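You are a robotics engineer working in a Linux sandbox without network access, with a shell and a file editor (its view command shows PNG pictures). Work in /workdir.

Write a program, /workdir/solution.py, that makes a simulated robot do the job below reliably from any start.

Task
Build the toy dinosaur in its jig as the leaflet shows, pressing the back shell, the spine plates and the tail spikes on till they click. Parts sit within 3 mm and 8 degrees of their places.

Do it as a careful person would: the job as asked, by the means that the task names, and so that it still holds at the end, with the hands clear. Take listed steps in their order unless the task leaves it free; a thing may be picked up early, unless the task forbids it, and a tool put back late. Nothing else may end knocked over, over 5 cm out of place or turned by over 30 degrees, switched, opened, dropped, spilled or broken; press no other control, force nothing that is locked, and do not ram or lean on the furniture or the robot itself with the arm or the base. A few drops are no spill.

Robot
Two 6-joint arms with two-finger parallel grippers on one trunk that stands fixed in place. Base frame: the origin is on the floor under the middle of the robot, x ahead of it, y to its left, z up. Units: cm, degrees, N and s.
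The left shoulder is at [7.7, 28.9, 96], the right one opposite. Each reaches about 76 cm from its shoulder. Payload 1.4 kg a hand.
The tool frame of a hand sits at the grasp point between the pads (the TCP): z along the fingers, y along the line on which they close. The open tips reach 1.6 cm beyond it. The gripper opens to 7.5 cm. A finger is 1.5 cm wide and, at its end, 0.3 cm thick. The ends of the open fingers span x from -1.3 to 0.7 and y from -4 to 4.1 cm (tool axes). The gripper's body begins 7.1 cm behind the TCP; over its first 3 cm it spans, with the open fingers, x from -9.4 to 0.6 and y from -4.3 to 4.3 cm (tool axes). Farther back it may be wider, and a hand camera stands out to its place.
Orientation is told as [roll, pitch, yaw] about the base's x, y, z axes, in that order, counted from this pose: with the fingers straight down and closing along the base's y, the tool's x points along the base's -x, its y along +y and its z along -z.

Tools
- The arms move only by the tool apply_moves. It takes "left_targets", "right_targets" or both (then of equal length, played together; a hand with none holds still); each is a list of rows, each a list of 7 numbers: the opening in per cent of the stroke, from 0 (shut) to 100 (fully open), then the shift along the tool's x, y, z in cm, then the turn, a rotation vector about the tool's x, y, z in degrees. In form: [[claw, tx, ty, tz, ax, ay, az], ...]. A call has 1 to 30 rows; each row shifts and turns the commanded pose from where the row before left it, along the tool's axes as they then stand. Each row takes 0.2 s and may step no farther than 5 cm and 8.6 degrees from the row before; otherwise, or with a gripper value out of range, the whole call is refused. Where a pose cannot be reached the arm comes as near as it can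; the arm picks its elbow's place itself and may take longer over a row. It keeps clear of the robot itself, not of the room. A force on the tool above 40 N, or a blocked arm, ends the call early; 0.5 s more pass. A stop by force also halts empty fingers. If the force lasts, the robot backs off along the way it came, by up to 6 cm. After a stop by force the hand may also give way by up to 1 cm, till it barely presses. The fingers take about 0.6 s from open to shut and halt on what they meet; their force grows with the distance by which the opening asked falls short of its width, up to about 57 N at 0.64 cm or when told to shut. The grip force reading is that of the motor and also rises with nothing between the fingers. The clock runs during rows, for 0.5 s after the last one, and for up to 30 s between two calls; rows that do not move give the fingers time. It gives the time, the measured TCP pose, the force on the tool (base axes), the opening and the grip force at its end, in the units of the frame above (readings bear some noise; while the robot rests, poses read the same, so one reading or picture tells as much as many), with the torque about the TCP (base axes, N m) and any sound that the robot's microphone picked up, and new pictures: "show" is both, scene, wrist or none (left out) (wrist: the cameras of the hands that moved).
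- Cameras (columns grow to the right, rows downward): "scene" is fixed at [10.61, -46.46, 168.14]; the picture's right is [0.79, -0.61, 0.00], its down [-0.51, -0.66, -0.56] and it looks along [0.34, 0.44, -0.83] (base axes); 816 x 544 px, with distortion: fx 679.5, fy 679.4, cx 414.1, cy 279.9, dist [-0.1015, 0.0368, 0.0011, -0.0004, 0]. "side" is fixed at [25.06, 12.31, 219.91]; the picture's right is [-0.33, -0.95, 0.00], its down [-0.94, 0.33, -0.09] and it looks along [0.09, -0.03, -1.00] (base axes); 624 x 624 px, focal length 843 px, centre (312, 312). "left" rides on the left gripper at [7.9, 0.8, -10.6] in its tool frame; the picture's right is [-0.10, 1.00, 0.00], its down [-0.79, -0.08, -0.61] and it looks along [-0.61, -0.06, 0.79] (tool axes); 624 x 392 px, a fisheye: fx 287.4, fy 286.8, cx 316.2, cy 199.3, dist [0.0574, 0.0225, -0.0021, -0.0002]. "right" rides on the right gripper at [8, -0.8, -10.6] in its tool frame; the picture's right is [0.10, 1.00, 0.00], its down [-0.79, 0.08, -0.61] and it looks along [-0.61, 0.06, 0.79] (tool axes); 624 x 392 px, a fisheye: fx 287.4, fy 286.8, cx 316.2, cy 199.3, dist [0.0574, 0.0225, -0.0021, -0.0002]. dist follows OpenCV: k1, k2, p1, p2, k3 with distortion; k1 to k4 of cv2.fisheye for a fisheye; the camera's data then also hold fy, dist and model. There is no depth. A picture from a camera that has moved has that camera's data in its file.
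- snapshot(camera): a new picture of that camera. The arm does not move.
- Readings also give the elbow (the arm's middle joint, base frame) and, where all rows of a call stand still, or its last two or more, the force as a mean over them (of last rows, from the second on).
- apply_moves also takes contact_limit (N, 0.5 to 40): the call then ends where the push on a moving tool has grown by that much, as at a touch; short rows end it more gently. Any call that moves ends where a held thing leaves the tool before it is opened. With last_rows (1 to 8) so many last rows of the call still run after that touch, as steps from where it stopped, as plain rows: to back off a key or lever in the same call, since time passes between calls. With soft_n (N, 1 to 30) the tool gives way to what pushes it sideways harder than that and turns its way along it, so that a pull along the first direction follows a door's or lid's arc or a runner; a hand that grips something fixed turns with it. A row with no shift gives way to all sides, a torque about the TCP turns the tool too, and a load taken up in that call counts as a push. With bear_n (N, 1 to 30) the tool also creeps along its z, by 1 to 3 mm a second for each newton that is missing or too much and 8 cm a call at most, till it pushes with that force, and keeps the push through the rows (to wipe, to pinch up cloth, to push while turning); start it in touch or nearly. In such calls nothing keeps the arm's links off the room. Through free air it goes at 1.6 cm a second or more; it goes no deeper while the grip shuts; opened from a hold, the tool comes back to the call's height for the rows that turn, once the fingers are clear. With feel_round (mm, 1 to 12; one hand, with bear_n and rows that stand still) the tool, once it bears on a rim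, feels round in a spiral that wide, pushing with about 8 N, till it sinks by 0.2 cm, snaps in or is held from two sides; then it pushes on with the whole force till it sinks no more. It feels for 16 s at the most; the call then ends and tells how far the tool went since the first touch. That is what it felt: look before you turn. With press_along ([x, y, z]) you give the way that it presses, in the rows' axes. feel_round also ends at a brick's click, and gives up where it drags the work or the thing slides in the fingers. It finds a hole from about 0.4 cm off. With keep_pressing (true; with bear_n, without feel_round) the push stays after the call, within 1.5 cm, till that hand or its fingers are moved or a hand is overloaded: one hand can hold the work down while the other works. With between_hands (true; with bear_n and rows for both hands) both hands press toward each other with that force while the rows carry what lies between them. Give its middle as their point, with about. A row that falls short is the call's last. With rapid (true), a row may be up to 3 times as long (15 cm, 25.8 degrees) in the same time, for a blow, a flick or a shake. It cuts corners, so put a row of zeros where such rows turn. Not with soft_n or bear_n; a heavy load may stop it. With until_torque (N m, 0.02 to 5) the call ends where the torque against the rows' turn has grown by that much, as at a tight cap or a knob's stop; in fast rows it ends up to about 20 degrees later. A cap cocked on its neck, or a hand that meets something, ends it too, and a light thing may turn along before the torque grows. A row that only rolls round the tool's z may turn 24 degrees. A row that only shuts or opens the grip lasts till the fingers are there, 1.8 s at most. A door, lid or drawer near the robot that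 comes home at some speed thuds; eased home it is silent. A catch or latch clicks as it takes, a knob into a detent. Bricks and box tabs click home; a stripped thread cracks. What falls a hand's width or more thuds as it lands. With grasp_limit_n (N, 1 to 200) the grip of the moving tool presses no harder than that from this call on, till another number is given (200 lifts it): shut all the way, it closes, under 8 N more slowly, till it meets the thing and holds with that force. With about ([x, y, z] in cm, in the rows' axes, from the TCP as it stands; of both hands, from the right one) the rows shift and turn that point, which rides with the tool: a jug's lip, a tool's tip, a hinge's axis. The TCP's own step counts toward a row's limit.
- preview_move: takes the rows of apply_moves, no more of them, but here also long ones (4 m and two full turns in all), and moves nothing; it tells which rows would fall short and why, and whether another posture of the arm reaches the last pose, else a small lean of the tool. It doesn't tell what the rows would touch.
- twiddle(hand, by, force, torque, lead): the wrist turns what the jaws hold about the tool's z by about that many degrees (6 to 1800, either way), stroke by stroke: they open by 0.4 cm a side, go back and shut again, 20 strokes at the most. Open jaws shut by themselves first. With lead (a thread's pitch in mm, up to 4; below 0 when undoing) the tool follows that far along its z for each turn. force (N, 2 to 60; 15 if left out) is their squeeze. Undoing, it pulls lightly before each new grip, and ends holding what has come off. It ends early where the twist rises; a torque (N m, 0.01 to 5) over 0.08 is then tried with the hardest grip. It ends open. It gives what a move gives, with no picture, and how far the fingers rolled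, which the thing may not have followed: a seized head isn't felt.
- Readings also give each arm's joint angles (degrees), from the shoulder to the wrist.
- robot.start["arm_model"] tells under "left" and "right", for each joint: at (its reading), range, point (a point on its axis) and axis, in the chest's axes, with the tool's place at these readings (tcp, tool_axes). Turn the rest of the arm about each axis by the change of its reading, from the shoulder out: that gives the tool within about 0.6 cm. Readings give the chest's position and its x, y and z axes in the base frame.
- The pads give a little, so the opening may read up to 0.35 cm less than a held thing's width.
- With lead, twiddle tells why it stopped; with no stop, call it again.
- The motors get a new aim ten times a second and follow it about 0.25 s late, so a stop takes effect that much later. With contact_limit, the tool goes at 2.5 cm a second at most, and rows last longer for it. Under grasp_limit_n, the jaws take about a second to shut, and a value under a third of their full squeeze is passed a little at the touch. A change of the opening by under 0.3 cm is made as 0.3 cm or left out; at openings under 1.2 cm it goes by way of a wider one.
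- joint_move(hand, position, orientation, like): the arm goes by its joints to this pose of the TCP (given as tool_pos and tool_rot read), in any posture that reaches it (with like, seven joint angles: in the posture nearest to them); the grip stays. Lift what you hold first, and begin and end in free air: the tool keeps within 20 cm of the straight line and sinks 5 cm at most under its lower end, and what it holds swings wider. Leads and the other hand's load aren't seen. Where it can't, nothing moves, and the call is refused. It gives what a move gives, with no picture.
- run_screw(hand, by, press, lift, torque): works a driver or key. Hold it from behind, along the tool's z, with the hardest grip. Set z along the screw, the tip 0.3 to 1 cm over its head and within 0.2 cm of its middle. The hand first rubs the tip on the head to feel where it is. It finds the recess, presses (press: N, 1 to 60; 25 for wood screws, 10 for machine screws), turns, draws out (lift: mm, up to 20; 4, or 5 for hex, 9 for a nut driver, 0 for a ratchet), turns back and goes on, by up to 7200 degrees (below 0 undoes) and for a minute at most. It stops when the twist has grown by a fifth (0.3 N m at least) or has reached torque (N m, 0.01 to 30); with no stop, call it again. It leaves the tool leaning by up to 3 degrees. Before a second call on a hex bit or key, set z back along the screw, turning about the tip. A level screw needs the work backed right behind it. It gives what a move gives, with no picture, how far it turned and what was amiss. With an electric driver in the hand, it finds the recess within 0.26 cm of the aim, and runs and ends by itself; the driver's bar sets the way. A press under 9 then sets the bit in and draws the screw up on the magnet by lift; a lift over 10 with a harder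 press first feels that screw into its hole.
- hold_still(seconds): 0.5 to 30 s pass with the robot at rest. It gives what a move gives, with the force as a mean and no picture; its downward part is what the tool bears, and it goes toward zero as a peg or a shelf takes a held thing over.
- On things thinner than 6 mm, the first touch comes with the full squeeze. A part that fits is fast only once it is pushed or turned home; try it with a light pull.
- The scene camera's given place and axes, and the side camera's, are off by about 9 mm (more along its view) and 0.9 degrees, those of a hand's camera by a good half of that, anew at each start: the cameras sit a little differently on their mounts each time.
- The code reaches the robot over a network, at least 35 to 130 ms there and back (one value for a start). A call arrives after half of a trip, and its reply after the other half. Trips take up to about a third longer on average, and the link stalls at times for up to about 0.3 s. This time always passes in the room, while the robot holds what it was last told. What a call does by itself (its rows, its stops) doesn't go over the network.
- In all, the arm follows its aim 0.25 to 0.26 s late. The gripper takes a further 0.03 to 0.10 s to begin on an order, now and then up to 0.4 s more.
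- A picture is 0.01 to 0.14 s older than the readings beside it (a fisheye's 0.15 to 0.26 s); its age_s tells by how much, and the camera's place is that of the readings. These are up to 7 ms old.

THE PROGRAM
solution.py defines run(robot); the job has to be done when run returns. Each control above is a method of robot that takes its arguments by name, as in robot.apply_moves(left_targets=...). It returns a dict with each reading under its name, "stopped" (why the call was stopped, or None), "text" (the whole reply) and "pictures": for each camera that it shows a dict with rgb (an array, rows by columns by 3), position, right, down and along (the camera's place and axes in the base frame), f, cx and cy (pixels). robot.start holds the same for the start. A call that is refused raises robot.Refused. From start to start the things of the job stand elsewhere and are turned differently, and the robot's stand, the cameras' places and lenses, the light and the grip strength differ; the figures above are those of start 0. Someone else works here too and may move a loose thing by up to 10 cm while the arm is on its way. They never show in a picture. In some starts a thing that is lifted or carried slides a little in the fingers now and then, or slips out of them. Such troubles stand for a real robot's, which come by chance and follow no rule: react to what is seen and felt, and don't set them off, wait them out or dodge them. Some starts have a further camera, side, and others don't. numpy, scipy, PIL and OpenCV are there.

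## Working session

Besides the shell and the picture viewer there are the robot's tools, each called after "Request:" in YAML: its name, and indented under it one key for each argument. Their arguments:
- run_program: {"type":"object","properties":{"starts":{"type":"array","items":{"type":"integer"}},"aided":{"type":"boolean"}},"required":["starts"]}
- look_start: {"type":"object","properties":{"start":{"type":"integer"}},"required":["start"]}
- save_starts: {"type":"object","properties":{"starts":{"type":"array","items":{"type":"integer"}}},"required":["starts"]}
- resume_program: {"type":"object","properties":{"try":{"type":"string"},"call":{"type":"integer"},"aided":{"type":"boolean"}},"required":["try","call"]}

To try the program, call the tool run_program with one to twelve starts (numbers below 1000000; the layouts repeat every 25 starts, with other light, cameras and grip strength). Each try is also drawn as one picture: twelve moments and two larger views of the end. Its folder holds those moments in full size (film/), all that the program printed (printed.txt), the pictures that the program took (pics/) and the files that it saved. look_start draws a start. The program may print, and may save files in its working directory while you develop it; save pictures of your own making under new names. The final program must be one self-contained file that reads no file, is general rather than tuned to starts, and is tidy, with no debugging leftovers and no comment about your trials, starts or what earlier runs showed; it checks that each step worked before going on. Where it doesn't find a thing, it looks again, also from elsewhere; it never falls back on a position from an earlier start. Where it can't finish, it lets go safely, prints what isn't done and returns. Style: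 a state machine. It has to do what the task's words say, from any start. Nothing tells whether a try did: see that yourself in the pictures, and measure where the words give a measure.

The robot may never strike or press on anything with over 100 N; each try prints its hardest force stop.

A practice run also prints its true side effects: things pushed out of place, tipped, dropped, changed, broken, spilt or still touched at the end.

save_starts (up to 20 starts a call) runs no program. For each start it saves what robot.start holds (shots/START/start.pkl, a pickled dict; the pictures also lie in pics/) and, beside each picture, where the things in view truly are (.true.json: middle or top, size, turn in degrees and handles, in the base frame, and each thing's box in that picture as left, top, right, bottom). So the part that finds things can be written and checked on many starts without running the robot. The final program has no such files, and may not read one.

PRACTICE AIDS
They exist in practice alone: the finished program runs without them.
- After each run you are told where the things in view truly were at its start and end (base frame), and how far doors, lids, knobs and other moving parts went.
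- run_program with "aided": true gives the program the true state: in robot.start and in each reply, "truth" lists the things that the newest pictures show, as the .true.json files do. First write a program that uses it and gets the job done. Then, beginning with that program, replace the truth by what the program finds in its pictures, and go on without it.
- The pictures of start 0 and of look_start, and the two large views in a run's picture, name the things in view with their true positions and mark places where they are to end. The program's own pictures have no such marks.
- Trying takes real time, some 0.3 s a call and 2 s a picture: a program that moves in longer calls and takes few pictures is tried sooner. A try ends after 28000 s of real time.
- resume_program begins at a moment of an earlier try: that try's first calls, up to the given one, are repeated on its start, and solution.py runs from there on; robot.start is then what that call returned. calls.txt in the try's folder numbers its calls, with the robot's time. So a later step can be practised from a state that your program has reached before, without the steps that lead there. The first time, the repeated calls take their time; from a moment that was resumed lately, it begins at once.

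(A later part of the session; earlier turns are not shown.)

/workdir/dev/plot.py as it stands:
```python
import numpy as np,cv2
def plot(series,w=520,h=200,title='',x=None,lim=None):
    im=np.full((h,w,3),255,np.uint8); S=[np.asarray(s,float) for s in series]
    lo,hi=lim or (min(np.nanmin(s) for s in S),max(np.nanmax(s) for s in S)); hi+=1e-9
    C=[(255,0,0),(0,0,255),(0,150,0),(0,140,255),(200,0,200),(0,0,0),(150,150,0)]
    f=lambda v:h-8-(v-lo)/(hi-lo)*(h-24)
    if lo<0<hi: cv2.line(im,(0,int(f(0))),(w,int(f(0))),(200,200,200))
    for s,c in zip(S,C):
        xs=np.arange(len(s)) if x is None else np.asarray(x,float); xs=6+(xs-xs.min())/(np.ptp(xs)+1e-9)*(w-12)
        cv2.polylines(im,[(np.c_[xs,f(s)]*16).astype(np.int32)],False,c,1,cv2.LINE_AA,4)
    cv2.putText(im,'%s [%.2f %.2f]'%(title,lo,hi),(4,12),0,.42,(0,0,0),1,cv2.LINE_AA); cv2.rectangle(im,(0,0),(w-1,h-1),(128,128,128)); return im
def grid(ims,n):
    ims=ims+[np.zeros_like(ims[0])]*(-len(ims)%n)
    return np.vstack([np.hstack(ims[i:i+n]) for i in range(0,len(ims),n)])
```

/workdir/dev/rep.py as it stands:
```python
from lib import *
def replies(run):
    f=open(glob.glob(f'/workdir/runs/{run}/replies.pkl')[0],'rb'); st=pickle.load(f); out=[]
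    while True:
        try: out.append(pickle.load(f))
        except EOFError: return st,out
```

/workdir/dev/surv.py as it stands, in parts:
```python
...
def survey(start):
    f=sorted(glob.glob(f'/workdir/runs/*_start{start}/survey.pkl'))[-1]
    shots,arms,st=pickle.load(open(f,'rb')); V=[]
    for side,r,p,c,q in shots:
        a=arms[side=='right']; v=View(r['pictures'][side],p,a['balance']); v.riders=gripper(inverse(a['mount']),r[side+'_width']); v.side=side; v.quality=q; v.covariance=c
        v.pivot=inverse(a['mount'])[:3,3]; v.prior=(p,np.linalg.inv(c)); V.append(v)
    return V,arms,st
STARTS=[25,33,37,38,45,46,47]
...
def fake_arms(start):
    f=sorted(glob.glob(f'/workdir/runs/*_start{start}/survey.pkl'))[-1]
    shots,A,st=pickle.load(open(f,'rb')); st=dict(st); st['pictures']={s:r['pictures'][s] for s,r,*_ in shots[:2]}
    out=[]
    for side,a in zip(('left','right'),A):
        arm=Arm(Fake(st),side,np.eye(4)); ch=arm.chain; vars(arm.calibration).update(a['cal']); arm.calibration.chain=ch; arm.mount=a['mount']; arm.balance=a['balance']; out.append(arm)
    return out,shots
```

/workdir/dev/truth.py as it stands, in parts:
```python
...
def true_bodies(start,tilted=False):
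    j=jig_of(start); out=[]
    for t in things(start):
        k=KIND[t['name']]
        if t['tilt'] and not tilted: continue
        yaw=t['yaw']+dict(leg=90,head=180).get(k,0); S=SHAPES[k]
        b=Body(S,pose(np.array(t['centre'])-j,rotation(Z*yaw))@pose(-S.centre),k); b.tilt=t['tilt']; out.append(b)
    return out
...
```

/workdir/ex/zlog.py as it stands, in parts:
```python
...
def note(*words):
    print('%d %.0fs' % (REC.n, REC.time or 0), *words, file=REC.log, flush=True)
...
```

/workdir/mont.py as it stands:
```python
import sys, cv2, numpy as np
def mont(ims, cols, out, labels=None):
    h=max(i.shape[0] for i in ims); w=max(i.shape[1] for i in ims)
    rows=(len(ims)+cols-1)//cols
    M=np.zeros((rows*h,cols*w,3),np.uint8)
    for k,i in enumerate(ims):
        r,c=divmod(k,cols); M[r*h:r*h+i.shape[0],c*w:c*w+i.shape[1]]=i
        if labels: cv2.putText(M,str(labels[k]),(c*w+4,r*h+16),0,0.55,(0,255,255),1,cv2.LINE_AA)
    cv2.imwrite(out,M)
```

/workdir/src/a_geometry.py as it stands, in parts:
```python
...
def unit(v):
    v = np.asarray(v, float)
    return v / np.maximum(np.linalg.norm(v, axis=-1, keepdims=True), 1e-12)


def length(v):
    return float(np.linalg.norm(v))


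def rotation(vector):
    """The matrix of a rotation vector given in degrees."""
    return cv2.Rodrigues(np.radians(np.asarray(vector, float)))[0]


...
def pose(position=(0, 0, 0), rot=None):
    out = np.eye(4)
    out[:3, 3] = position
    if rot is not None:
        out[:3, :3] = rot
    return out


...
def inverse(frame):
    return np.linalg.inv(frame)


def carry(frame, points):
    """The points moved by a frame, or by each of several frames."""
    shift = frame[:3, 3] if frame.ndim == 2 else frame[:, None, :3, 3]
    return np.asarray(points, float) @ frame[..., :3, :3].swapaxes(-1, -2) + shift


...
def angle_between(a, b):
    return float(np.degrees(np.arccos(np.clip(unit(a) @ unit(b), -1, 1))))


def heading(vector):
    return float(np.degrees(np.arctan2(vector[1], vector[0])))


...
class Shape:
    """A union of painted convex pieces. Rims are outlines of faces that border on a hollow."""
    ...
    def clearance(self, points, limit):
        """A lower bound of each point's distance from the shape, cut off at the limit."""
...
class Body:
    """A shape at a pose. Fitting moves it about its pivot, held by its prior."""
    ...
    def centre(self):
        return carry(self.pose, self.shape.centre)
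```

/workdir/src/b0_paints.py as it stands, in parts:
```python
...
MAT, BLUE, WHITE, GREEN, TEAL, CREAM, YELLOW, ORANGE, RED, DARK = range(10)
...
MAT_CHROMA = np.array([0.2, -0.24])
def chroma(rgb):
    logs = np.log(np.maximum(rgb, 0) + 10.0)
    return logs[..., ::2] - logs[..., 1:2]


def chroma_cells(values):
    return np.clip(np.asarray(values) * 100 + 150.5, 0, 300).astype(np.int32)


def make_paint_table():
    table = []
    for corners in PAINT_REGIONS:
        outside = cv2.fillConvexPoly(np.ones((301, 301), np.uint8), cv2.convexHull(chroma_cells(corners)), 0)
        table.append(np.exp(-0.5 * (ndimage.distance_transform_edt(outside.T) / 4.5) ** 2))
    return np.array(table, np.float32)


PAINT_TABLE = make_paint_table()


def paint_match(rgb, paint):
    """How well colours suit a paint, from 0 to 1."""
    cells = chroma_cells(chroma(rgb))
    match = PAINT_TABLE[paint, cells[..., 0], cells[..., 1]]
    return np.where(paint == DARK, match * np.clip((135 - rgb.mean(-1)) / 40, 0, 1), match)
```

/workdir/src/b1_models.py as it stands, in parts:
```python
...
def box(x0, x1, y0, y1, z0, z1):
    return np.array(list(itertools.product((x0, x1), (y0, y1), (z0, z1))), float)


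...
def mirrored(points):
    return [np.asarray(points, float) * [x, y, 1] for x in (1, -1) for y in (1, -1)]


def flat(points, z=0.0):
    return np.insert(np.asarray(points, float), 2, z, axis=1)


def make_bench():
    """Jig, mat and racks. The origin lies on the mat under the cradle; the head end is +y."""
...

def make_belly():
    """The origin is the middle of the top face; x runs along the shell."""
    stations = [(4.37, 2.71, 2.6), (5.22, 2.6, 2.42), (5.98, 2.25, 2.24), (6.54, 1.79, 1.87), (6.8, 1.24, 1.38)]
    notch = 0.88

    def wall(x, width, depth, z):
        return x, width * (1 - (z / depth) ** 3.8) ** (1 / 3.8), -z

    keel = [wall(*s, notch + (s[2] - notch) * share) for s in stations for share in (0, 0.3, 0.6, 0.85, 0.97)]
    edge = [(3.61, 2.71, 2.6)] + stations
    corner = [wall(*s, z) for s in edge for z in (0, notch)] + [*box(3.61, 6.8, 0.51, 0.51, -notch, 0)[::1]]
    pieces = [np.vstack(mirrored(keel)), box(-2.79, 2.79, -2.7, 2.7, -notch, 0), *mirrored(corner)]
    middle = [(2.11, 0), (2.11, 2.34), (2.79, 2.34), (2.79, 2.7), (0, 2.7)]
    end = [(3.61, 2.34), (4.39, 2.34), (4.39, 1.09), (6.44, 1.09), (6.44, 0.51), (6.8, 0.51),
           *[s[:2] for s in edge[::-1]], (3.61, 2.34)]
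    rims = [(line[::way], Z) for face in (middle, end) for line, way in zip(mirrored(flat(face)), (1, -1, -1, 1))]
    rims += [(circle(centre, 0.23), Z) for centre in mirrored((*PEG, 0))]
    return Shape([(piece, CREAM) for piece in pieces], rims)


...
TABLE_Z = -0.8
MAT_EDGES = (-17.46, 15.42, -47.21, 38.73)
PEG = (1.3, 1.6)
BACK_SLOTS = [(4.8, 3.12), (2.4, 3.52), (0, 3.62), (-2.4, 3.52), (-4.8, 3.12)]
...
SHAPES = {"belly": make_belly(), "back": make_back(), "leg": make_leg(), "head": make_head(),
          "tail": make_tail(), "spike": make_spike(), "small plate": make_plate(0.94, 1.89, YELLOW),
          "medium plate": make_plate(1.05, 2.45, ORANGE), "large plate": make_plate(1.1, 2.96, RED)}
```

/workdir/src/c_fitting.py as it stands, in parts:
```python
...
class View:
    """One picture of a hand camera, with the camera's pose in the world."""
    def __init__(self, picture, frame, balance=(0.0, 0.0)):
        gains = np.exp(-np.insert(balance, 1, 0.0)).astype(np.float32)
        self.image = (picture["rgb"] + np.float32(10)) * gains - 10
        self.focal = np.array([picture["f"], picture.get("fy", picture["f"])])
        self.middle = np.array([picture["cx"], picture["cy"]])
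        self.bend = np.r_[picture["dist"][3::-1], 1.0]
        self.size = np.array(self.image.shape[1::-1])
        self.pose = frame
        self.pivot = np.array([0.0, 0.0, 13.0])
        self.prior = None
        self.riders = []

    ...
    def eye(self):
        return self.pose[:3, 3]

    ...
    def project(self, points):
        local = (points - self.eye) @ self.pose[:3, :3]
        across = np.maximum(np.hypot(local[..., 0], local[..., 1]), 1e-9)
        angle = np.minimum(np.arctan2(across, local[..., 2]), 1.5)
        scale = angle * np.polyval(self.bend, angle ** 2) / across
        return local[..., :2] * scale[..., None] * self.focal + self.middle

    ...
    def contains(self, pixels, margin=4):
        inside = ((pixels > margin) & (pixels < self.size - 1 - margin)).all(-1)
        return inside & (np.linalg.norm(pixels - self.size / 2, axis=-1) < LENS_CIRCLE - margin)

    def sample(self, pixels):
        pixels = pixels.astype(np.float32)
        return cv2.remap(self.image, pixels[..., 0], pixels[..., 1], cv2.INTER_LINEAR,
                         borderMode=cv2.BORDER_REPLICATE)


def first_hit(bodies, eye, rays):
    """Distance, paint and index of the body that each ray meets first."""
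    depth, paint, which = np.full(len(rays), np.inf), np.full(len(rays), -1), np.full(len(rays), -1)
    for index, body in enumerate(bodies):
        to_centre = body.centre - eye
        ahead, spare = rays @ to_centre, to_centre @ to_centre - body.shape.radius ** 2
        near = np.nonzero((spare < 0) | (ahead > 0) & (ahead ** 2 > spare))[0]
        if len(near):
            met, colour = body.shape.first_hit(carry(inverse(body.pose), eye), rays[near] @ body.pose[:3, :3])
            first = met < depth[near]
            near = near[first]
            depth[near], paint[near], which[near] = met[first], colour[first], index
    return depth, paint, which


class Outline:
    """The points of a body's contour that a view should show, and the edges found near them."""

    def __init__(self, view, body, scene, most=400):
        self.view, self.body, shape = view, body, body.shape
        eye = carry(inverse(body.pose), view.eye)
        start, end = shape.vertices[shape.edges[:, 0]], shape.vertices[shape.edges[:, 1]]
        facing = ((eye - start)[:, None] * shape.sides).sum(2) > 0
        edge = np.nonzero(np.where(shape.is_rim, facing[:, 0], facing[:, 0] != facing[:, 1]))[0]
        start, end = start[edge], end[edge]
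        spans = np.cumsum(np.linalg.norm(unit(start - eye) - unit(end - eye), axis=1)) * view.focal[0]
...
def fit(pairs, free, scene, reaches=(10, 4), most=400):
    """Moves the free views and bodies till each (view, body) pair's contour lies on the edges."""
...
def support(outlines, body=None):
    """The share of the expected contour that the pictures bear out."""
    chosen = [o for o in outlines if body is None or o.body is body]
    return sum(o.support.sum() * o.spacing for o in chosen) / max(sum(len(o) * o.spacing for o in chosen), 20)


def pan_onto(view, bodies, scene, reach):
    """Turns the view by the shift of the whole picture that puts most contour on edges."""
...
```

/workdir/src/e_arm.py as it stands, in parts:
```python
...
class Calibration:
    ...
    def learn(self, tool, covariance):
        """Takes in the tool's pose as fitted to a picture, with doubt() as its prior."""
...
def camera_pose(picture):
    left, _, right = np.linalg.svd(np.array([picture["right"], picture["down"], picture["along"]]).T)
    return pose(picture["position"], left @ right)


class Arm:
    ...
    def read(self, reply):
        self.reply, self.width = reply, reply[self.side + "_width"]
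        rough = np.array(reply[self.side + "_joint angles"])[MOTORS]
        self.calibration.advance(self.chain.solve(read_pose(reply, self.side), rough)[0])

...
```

View /workdir/v/a.png

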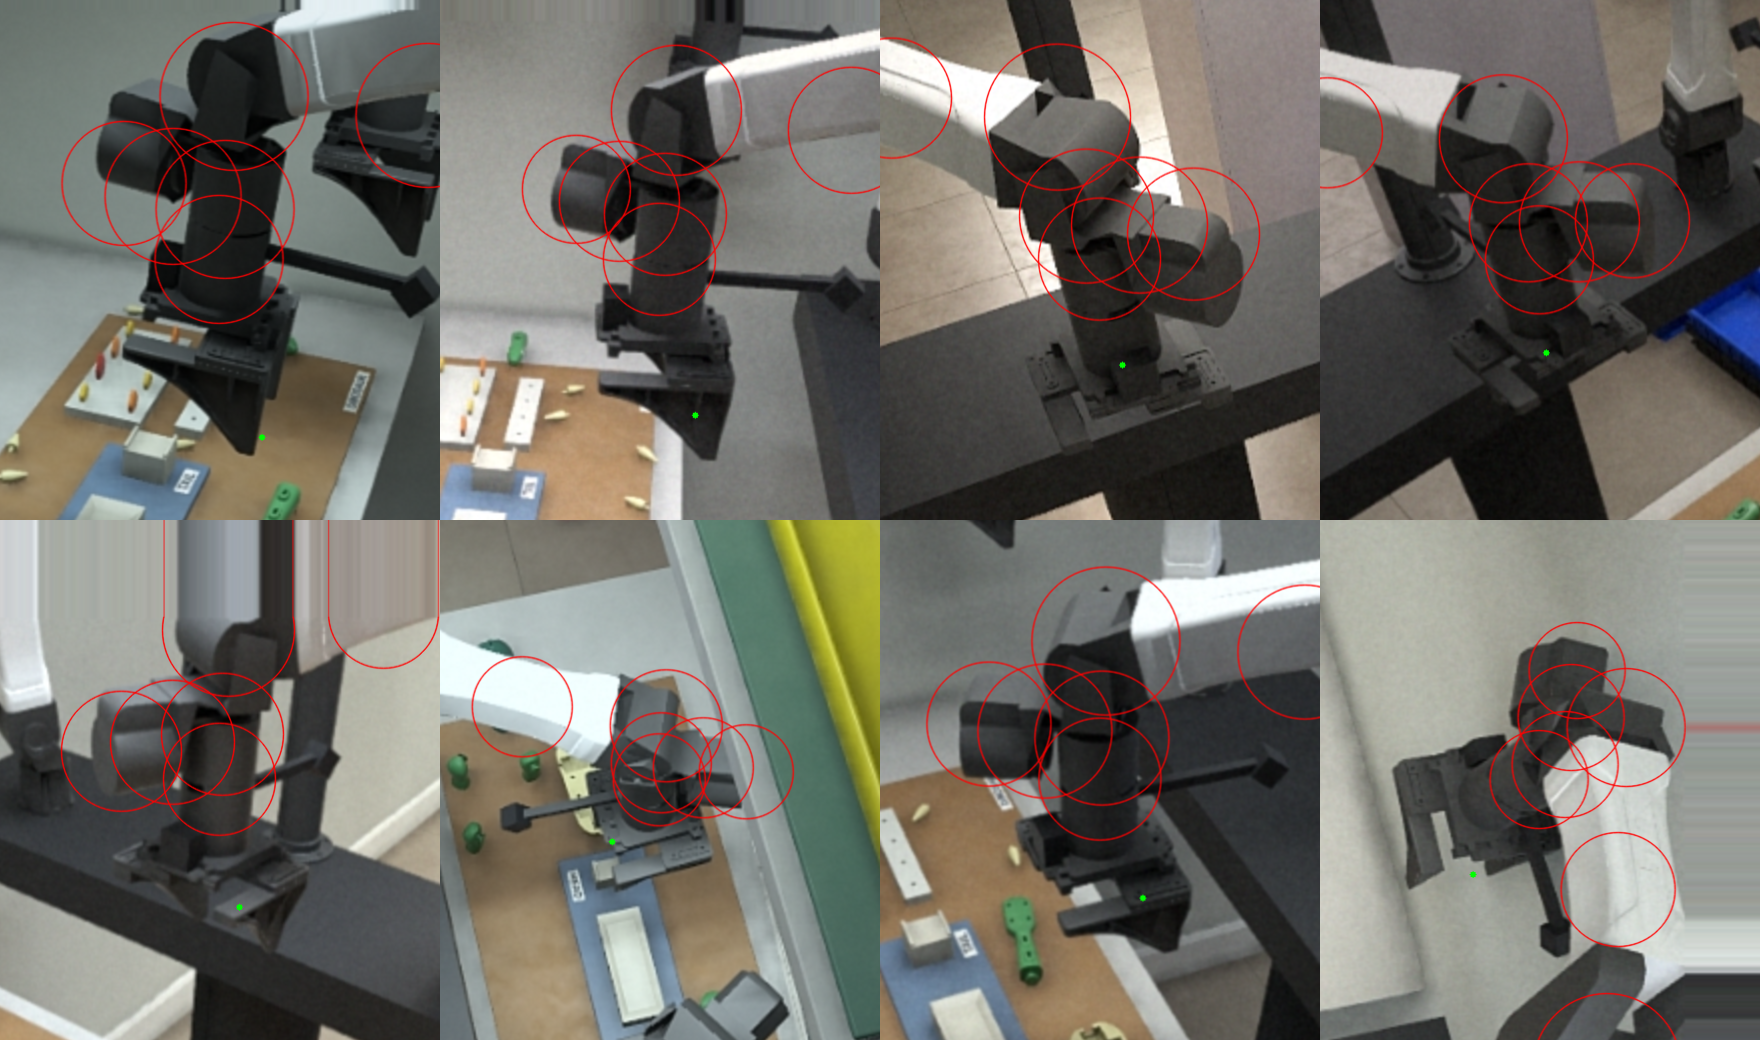

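```bash
cd /workdir
python3 - <<'E'
s=open('/workdir/src/b1_models.py').read()
s=s.replace('''def make_belly():''','''def make_leaflet(leeway=(0, 0, 0)):
    """The leaflet on its stand, swollen by a leeway. The origin is the middle of its lower edge."""
    corners = np.vstack([box(0, 20, -21, 21, 0, 0.5), box(15, 15.5, -21, 21, 26.5, 26.5)])
    return Shape([(np.vstack([corners + shift for shift in mirrored(leeway)]), WHITE)])


def make_belly():''')
s=s.replace('''PEG = (1.3, 1.6)''','''TABLE_EDGES = (-21, 45, -66, 54)
WALL = Body(Shape([(box(-70, 70, -80, -66, -5, 80), WHITE)]), np.eye(4), "wall")
TRAY = Body(Shape([(box(5.5, 50, 46.5, 110, 30, 48), DARK)]), np.eye(4), "tray")
PEG = (1.3, 1.6)''')
open('/workdir/src/b1_models.py','w').write(s)

s=open('/workdir/src/c_fitting.py').read()
s=s.replace('''                         borderMode=cv2.BORDER_REPLICATE)

''','''                         borderMode=cv2.BORDER_REPLICATE)

    def covered_by(self, bodies):
        """The pixels that the bodies' silhouettes cover."""
        canvas = np.zeros(self.image.shape[:2], np.uint8)
        for body in bodies:
            fill_silhouette(canvas, body.shape, self.project(carry(body.pose, body.shape.corners)))
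        return canvas

    @functools.cached_property
    def open_pixels(self):
        """The pixels that neither the hand nor the lens's rim hides."""
        pixels = np.mgrid[:self.size[0], :self.size[1]].T
        return self.contains(pixels, 1) & (cv2.dilate(self.covered_by(self.blockers), np.ones((7, 7))) == 0)

    @functools.cached_property
    def paints(self):
        """The likeliest paint of each pixel, or -1."""
        cells = chroma_cells(chroma(cv2.GaussianBlur(self.image, (0, 0), 0.6)))
        return LIKELIEST_PAINT[cells[..., 0], cells[..., 1]]


def fill_silhouette(canvas, shape, pixels):
    for piece in np.split((np.clip(pixels, -3000, 3000) * 8).astype(np.int32), shape.breaks):
        cv2.fillConvexPoly(canvas, cv2.convexHull(piece), 1, shift=3)
    return canvas

''',1)
open('/workdir/src/c_fitting.py','w').write(s)
s=open('/workdir/src/b0_paints.py').read()
s=s.replace('''PAINT_TABLE = make_paint_table()
''','''PAINT_TABLE = make_paint_table()
LIKELIEST_PAINT = np.where(PAINT_TABLE.max(0) > 0.1, PAINT_TABLE.argmax(0), -1).astype(np.int8)
''')
open('/workdir/src/b0_paints.py','w').write(s)
E
cd dev; sed -i 's/^STARTS=.*/STARTS=[25,26,27,28,29,30,31,32,33,34,37,38,45,46,47]/' surv.py
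python3 - <<'E'
from surv import *
from plot import grid
COL=np.array([(90,120,160),(200,130,90),(230,230,230),(0,200,0),(140,140,0),(150,255,255),(0,220,255),(0,120,255),(0,0,220),(40,40,40),(0,0,0)],np.uint8)
ims=[]
for s,k in ((47,6),(28,7),(34,8),(31,3),(26,9),(38,2)):
    v=survey(s)[0][k]; im=COL[v.paints]; im[v.paints==CREAM]=(255,0,255); im[~v.open_pixels]=(80,80,80); ims+=[v.image[:,:,::-1].clip(0,255).astype(np.uint8),im]
cv2.imwrite('../v/a.png',np.vstack([np.hstack(ims[0:6:2]),np.hstack(ims[1:6:2]),np.hstack(ims[6::2]),np.hstack(ims[7::2])]))
E
```

```text
(no output)
```

View /workdir/v/a.png

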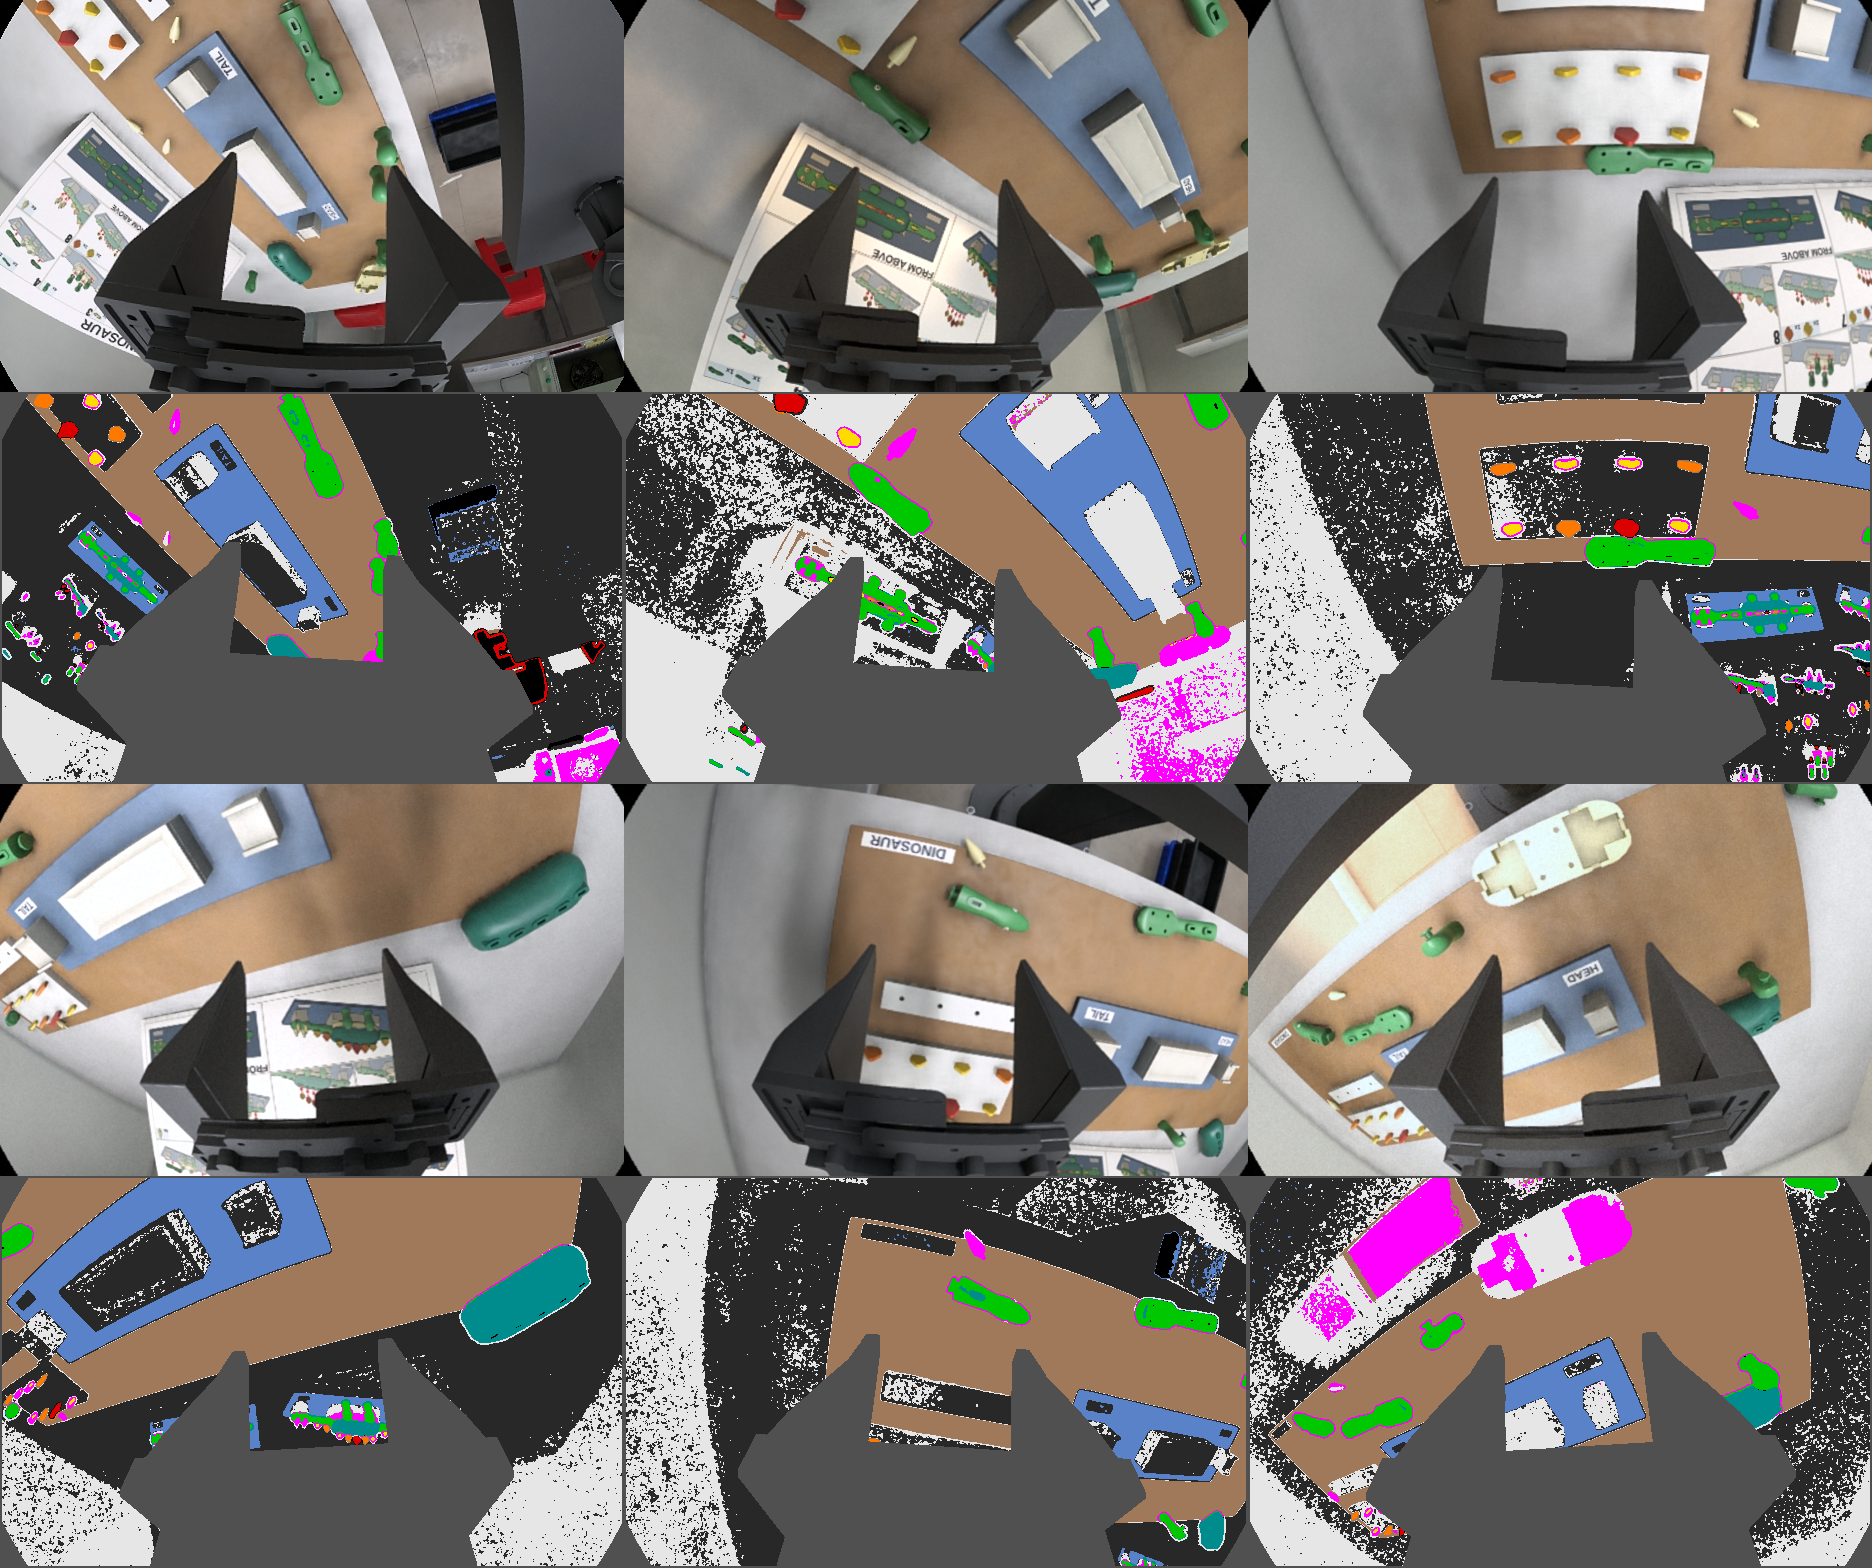

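```bash
cd /workdir/dev && python3 - <<'E'
from surv import *
for s in STARTS:
    arms,shots=fake_arms(s); V=survey(s)[0]; B=[b for b in true_bodies(s%25,True) if b.name=='belly'][0]; o=''
    for v,(side,r,*_) in zip(V,shots):
        px=v.project(carry(B.pose,[(0,0,0),(0,1,0),(1,0,0)]))
        if v.contains(px).all() and v.open_pixels[int(px[0,1]),int(px[0,0])] and length(B.centre-v.eye)<36:
            raw=r['pictures'][side]['rgb'][px[:,1].astype(int),px[:,0].astype(int)].mean(0); o+=' %s%s'%(raw.round().astype(int).tolist(),chroma(v.sample(px[None])[0].mean(0)).round(2))
    print(s,arms[0].balance.round(2),o)
E
```

```text
25 [-0.01  0.  ]  [221, 219, 184][ 0.02 -0.16] [252, 250, 230][ 0.02 -0.08]
26 [-0.02 -0.05]  [255, 255, 214][ 0.02 -0.12] [254, 255, 209][ 0.02 -0.14]
27 [ 0.02 -0.07]  [248, 253, 221][-0.04 -0.06] [248, 249, 207][-0.02 -0.11]
28 [ 0.02 -0.03]  [198, 191, 144][ 0.02 -0.24] [184, 177, 134][ 0.02 -0.24]
29 [ 0.06 -0.07]  [195, 181, 137][ 0.  -0.2]
30 [-0.01 -0.07]  [233, 231, 181][ 0.01 -0.17] [228, 226, 170][ 0.01 -0.21]
31 [ 0.   -0.06]  [241, 232, 187][ 0.03 -0.14] [254, 254, 253][-0.    0.06]
32 [-0.01 -0.06]  [252, 250, 194][ 0.01 -0.18] [254, 254, 217][ 0.01 -0.09] [255, 255, 234][ 0.   -0.02]
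33 [ 0.   -0.04]  [251, 251, 207][-0.   -0.15] [249, 252, 222][-0.01 -0.09]
34 [-0.03 -0.03]  [254, 252, 209][ 0.04 -0.15] [238, 236, 181][ 0.04 -0.22]
37 [ 0.01 -0.03]  [186, 178, 136][ 0.03 -0.23] [250, 243, 202][ 0.02 -0.15] [214, 208, 160][ 0.03 -0.21]
38 [ 0.09 -0.08]  [254, 254, 218][-0.09 -0.06] [254, 250, 230][-0.07 -0.  ]
45 [-0.03 -0.03]  [255, 254, 216][ 0.04 -0.13] [255, 255, 242][ 0.04 -0.02]
46 [ 0.03 -0.09]  [255, 253, 184][-0.02 -0.22] [253, 253, 218][-0.03 -0.05]
47 [-0.06  0.  ]  [215, 223, 178][ 0.03 -0.21]
```

```bash
cd /workdir && python3 - <<'E'
s=open('/workdir/src/b0_paints.py').read()
s=s.replace('''def paint_match(rgb, paint):
    """How well colours suit a paint, from 0 to 1."""
    cells = chroma_cells(chroma(rgb))
    match = PAINT_TABLE[paint, cells[..., 0], cells[..., 1]]
''','''def glare(rgb):
    """How nearly colours are burnt out, as white and cream can be, from 0 to 1."""
    return np.clip((np.minimum(rgb[..., 0], rgb[..., 1]) - 228) / 14, 0, 1) * (rgb[..., 2] > 190)


def paint_match(rgb, paint):
    """How well colours suit a paint, from 0 to 1."""
    cells = chroma_cells(chroma(rgb))
    match = PAINT_TABLE[paint, cells[..., 0], cells[..., 1]]
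    match = np.maximum(match, glare(rgb) * ((paint == WHITE) | (paint == CREAM)))
''')
open('/workdir/src/b0_paints.py','w').write(s)
s=open('/workdir/src/c_fitting.py').read()
s=s.replace('''        gains = np.exp(-np.insert(balance, 1, 0.0)).astype(np.float32)
        self.image = (picture["rgb"] + np.float32(10)) * gains - 10
''','''        rgb = picture["rgb"].astype(np.float32)
        balanced = (rgb + 10) * np.exp(-np.insert(balance, 1, 0.0)).astype(np.float32) - 10
        self.image = balanced + np.maximum(rgb - balanced, 0) * np.clip((rgb - 225) / 30, 0, 1)
''')
open('/workdir/src/c_fitting.py','w').write(s)
E
cat > src/g_scene.py <<'E'


# ---------------------------------------------------------------- the scene

def neutral_balance(rgb):
    """The colour cast of a picture, judged by its nearly grey parts."""
    rgb = rgb[::3, ::3].reshape(-1, 3).astype(float)
    colours, cast = chroma(rgb[(rgb.mean(1) > 90) & (rgb.mean(1) < 235)]), np.zeros(2)
    for radius in (0.2, 0.12, 0.07, 0.05):
        near = np.linalg.norm(colours - cast, axis=1) < radius
        if near.sum() > 50:
            cast = np.median(colours[near], 0)
    return cast


def rough_jig_position(pictures, bench):
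    """Where the jig's origin lies in the base frame, roughly, by the colours of mat and jig."""
    cell, height = 0.5, 72.8
    ground = flat(np.mgrid[0:90:cell, -95:95:cell].reshape(2, -1).T, height)
    patch = flat(np.mgrid[-22:22:cell, -54:46:cell].reshape(2, -1).T, 0)
    painted = first_hit(bench, 500 * Z, unit(patch - 500 * Z))[1].reshape(88, 200)
    score = 0
    for picture in pictures:
        view = View(picture, camera_pose(picture), neutral_balance(picture["rgb"]))
        pixels = view.project(ground).reshape(180, 380, 2)
        colours = view.sample(pixels)
        seen = view.contains(pixels) & (colours.mean(2) > 70)
        for paint, weight in ((MAT, 1), (BLUE, 3)):
            match = ((paint_match(colours, paint) - 0.3) * seen).astype(np.float32)
            score += weight * cv2.matchTemplate(match, (painted == paint) - np.float32(0.3), cv2.TM_CCORR)
    x, y = np.unravel_index(np.argmax(score), score.shape)
    return np.array([x * cell + 22, y * cell - 95 + 54, height])


def leaflet_pose(views):
    """The pose that puts the leaflet's dark picture, seen from above, where the views show it."""
    def on_page(*rows):
        spots = np.vstack([np.linspace(*row) for row in rows])
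        return np.c_[0.5 * spots[:, 1], -spots[:, 0], 0.866 * spots[:, 1]]

    dark = on_page(((1.5, 2.8), (18.7, 2.8), 8), ((1.5, 7.5), (18.7, 7.5), 8), ((-16.8, 5.9), (-4.5, 2.6), 5),
                   ((1.4, 4), (1.4, 6.5), 3), ((18.8, 4), (18.8, 6.5), 3))
    light = on_page(((1.5, 1.8), (18.7, 1.8), 8), ((1.5, 8.5), (18.7, 8.5), 8), ((-16.8, 4.4), (-6, 1.8), 5),
                    ((0.4, 4), (0.4, 6.5), 3), ((19.8, 4), (19.8, 6.5), 3))
    shades = [np.where(v.open_pixels, np.log(v.image.mean(2) + 10), np.nan).astype(np.float32) for v in views]
    best = np.array([22.0, 0, 0])
    for span in ((9, 14, 12), (1, 1.2, 2)):
        tries = best + np.array(list(itertools.product(*map(np.linspace, -np.array(span), span, (25, 31, 11)))))
        frames = np.array([pose((x, y, TABLE_Z), rotation(Z * yaw)) for x, y, yaw in tries])
        score = 0
        for view, shade in zip(views, shades):
            a, b = (cv2.remap(shade, view.project(carry(frames, points)).astype(np.float32), None,
                              cv2.INTER_NEAREST, borderValue=np.nan) for points in (light, dark))
            score += np.nansum(np.clip(a - b, -0.5, 0.5), axis=1)
        best = tries[np.argmax(score)]
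    return frames[np.argmax(score)], score.max()


class Scene:
    """What is known of the table and the things on it."""

    def __init__(self):
        self.bench = make_bench()
        self.leaflet = Body(make_leaflet((3, 7, 0)), pose((21, 0, TABLE_Z)), "leaflet")
        self.fixtures = [self.leaflet, WALL, TRAY]
        self.parts = []

    def bodies(self, *without):
        return [*self.bench, *self.fixtures, *(part for part in self.parts if part not in without)]

    def ground(self, points):
        """The height of the table or the bench under each point."""
        eye = 2000 * Z
        rays = unit(np.atleast_2d(points) - eye)
        return np.maximum(eye[2] + rays[:, 2] * first_hit(self.bench, eye, rays)[0], TABLE_Z).round(2)

    def locate(self, view, bodies):
        """Fits the view to the bench. Returns how well the picture bears that out."""
        pairs, start = [(view, body) for body in self.bench], view.pose
        spread = np.sqrt(np.diag(np.linalg.inv(view.prior[1])))
        if spread.max() < 0.5:
            quality = support(fit(pairs, [view], bodies, (8, 4)))
            if quality > 0.45:
                return quality
        view.pose = start
        pan_onto(view, self.bench, bodies, 50)
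        return support(fit(pairs, [view], bodies, (20, 10, 5, 4)))

    def look(self, arm):
        view, bodies = arm.view(), self.bodies(arm.held)
        if arm.held is not None:
            view.riders.append(Body(arm.held.shape, inverse(arm.mount) @ arm.grasp))
        view.quality = self.locate(view, bodies)
        if view.quality > 0.45:
            arm.calibration.learn(view.pose @ inverse(arm.mount), view.covariance)
        return view

    def balance_colours(self, arm, view):
        """Sets a camera's colour balance by the mat in one of its pictures."""
        points = flat(np.mgrid[-16:15:1.5, -46:38:1.5].reshape(2, -1).T)
        pixels = view.project(points)
        seen = view.contains(pixels) & (first_hit(self.bench + view.blockers, view.eye, unit(points - view.eye))[1] == MAT)
        arm.balance = arm.balance + np.median(chroma(view.sample(pixels[None, seen])[0]), 0) - MAT_CHROMA
E
cd dev; cat > t_leaf.py <<'E'
from surv import *
for s in STARTS:
    V=survey(s)[0]; t=time.time(); F,sc=leaflet_pose(V[1:]); F2,sc2=leaflet_pose(V[:2])
    print(s,F[:2,3].round(1),round(heading(F[:,0]),1),'score %.0f'%sc,'| start views',F2[:2,3].round(1),round(heading(F2[:,0]),1),'%.0f'%sc2,'%.1fs'%(time.time()-t))
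E
python3 t_leaf.py
```

```text
25 [19.9 -1.6] 0.4 score 54 | start views [19.4 -2.1] 3.6 8 1.2s
26 [19.2 -0.6] -6.0 score 46 | start views [19.  -0.7] -6.4 12 1.0s
27 [21.8 -1.9] -8.0 score 63 | start views [20.6 -2.3] -10.4 3 0.9s
28 [19.9 -5.1] 3.2 score 49 | start views [20.2 -4.7] 1.2 16 0.9s
29 [20.3 -2.6] -2.8 score 43 | start views [20.  -2.7] -2.8 11 0.9s
30 [18.7 -3.9] 4.4 score 58 | start views [18.3 -4.3] 4.0 9 0.9s
31 [19.3  2. ] -3.6 score 50 | start views [19.   4.2] -9.2 2 0.9s
32 [21.3 -3.2] -4.4 score 27 | start views [16.4  0.9] 2.8 1 0.9s
33 [20.8 -5.4] 2.8 score 41 | start views [ 12.2 -11.9] -11.6 2 1.0s
34 [17.5 -4. ] -0.4 score 62 | start views [17.4 -4.1] 1.6 18 0.9s
37 [20.4 -5.6] 4.0 score 41 | start views [20.3 -5.8] 4.0 9 1.1s
38 [20.1 -2.6] 2.0 score 50 | start views [21.9 14.9] 11.6 3 0.9s
45 [18.  -4.2] -1.6 score 40 | start views [17.8 -4.5] -2.0 8 1.1s
46 [19.9 -0.9] -0.4 score 42 | start views [19.6 -0.9] -1.6 4 0.9s
47 [19.7 -0.9] 0.4 score 41 | start views [19.6 -1. ] 0.8 5 1.0s
```

```bash
cd /workdir && sed -i 's/self.leaflet = Body(make_leaflet((3, 7, 0)), pose((21, 0, TABLE_Z)), "leaflet")/self.leaflet = Body(make_leaflet((4.5, 6, 0)), pose((20, -2, TABLE_Z)), "leaflet")/; s/    return frames\[np.argmax(score)\], score.max()/    return frames[np.argmax(score)] if score.max() > 12 else None/' src/g_scene.py
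cd dev; python3 - <<'E'
from lib import *
for k,S in SHAPES.items():
    g=np.mgrid[tuple(slice(a,b,.08) for a,b in S.bounds.T)].reshape(3,-1).T
    ins=np.concatenate([S.clearance(c,.01)<0 for c in np.array_split(g,40)]); com=g[ins].mean(0)
    H=ConvexHull(S.corners); E=H.equations; out=[]
    for f,e in zip(H.simplices,E):
        d=-(e[:3]@com+e[3]); foot=com+d*e[:3]
        if (E[:,:3]@foot+E[:,3]).max()<1e-4 and not any(angle_between(e[:3],o[0])<1 for o in out): out.append((e[:3],d))
    print(k,'com',com.round(2),'centre',S.centre.round(2))
    for n,d in sorted(out,key=lambda o:o[1])[:14]:
        if n[1]>-.01: print('    ',n.round(2),round(d,3))
E
```

```text
belly com [-0.    0.   -1.24] centre [ 0.    0.   -1.27]
     [0. 0. 1.] 1.244
     [-0. -0. -1.] 1.305
     [ 1. -0.  0.] 6.8
     [-1.  0.  0.] 6.8
back com [-0.   -0.    1.36] centre [0.   0.   1.51]
     [-0. -0. -1.] 1.963
     [0.   0.74 0.67] 2.094
     [-0.    0.57  0.82] 2.127
     [-0. -0.  1.] 2.257
leg com [0.82 0.   2.89] centre [0.6  0.   2.85]
     [1.   0.06 0.04] 1.026
     [-0.45  0.89 -0.03] 1.212
     [-0.13  0.99 -0.03] 1.246
     [ 0.11  0.99 -0.03] 1.269
     [ 0.13  0.99 -0.03] 1.27
     [0.53 0.84 0.  ] 1.279
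     [-0.98  0.04 -0.2 ] 1.369
head com [ 3.24 -0.    1.21] centre [3.54 0.   1.34]
     [0.03 1.   0.07] 1.105
     [ 0.02  1.   -0.07] 1.109
     [ 0.    0.08 -1.  ] 1.203
     [0.05 0.76 0.64] 1.231
     [ 0.    0.4  -0.92] 1.263
     [ 0.01  0.73 -0.68] 1.271
     [0.19 0.06 0.98] 1.328
tail com [5.76 0.   0.95] centre [5.74 0.   1.3 ]
     [-0.    0.02 -1.  ] 0.947
     [0.13 0.02 0.99] 1.223
     [-0.    0.89  0.46] 1.486
     [-0.05  1.    0.07] 1.495
     [-0.06  1.   -0.07] 1.509
     [-1. -0.  0.] 6.479
spike com [0.   0.   0.84] centre [0.   0.   0.98]
     [-0.54  0.8   0.25] 0.583
     [0.54 0.8  0.25] 0.583
     [-0.8   0.54  0.25] 0.583
     [0.8  0.54 0.25] 0.583
     [0.95 0.19 0.25] 0.583
     [-0.95  0.19  0.25] 0.583
     [0.19 0.95 0.25] 0.583
small plate com [-0.    0.02  0.7 ] centre [0.  0.  0.6]
     [-0.  1. -0.] 0.228
     [-0.79 -0.    0.61] 0.854
     [ 0.79 -0.    0.61] 0.856
     [-0.96  0.   -0.26] 0.858
     [ 0.96  0.   -0.26] 0.86
     [-0. -0.  1.] 1.191
     [ 0.  0. -1.] 1.399
medium plate com [0.   0.02 0.96] centre [0.   0.   0.88]
     [-0.  1. -0.] 0.226
     [ 0.96  0.   -0.29] 0.948
     [-0.96  0.   -0.29] 0.954
     [ 0.83 -0.    0.56] 0.967
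     [-0.83 -0.    0.56] 0.972
     [-0. -0.  1.] 1.489
     [ 0.  0. -1.] 1.661
large plate com [-0.    0.02  1.19] centre [0.   0.   1.13]
     [-0.  1. -0.] 0.225
     [-0.96  0.   -0.28] 1.002
     [ 0.96  0.   -0.28] 1.005
     [-0.86 -0.    0.51] 1.042
     [ 0.86 -0.    0.51] 1.044
     [-0. -0.  1.] 1.772
     [ 0.  0. -1.] 1.888
```

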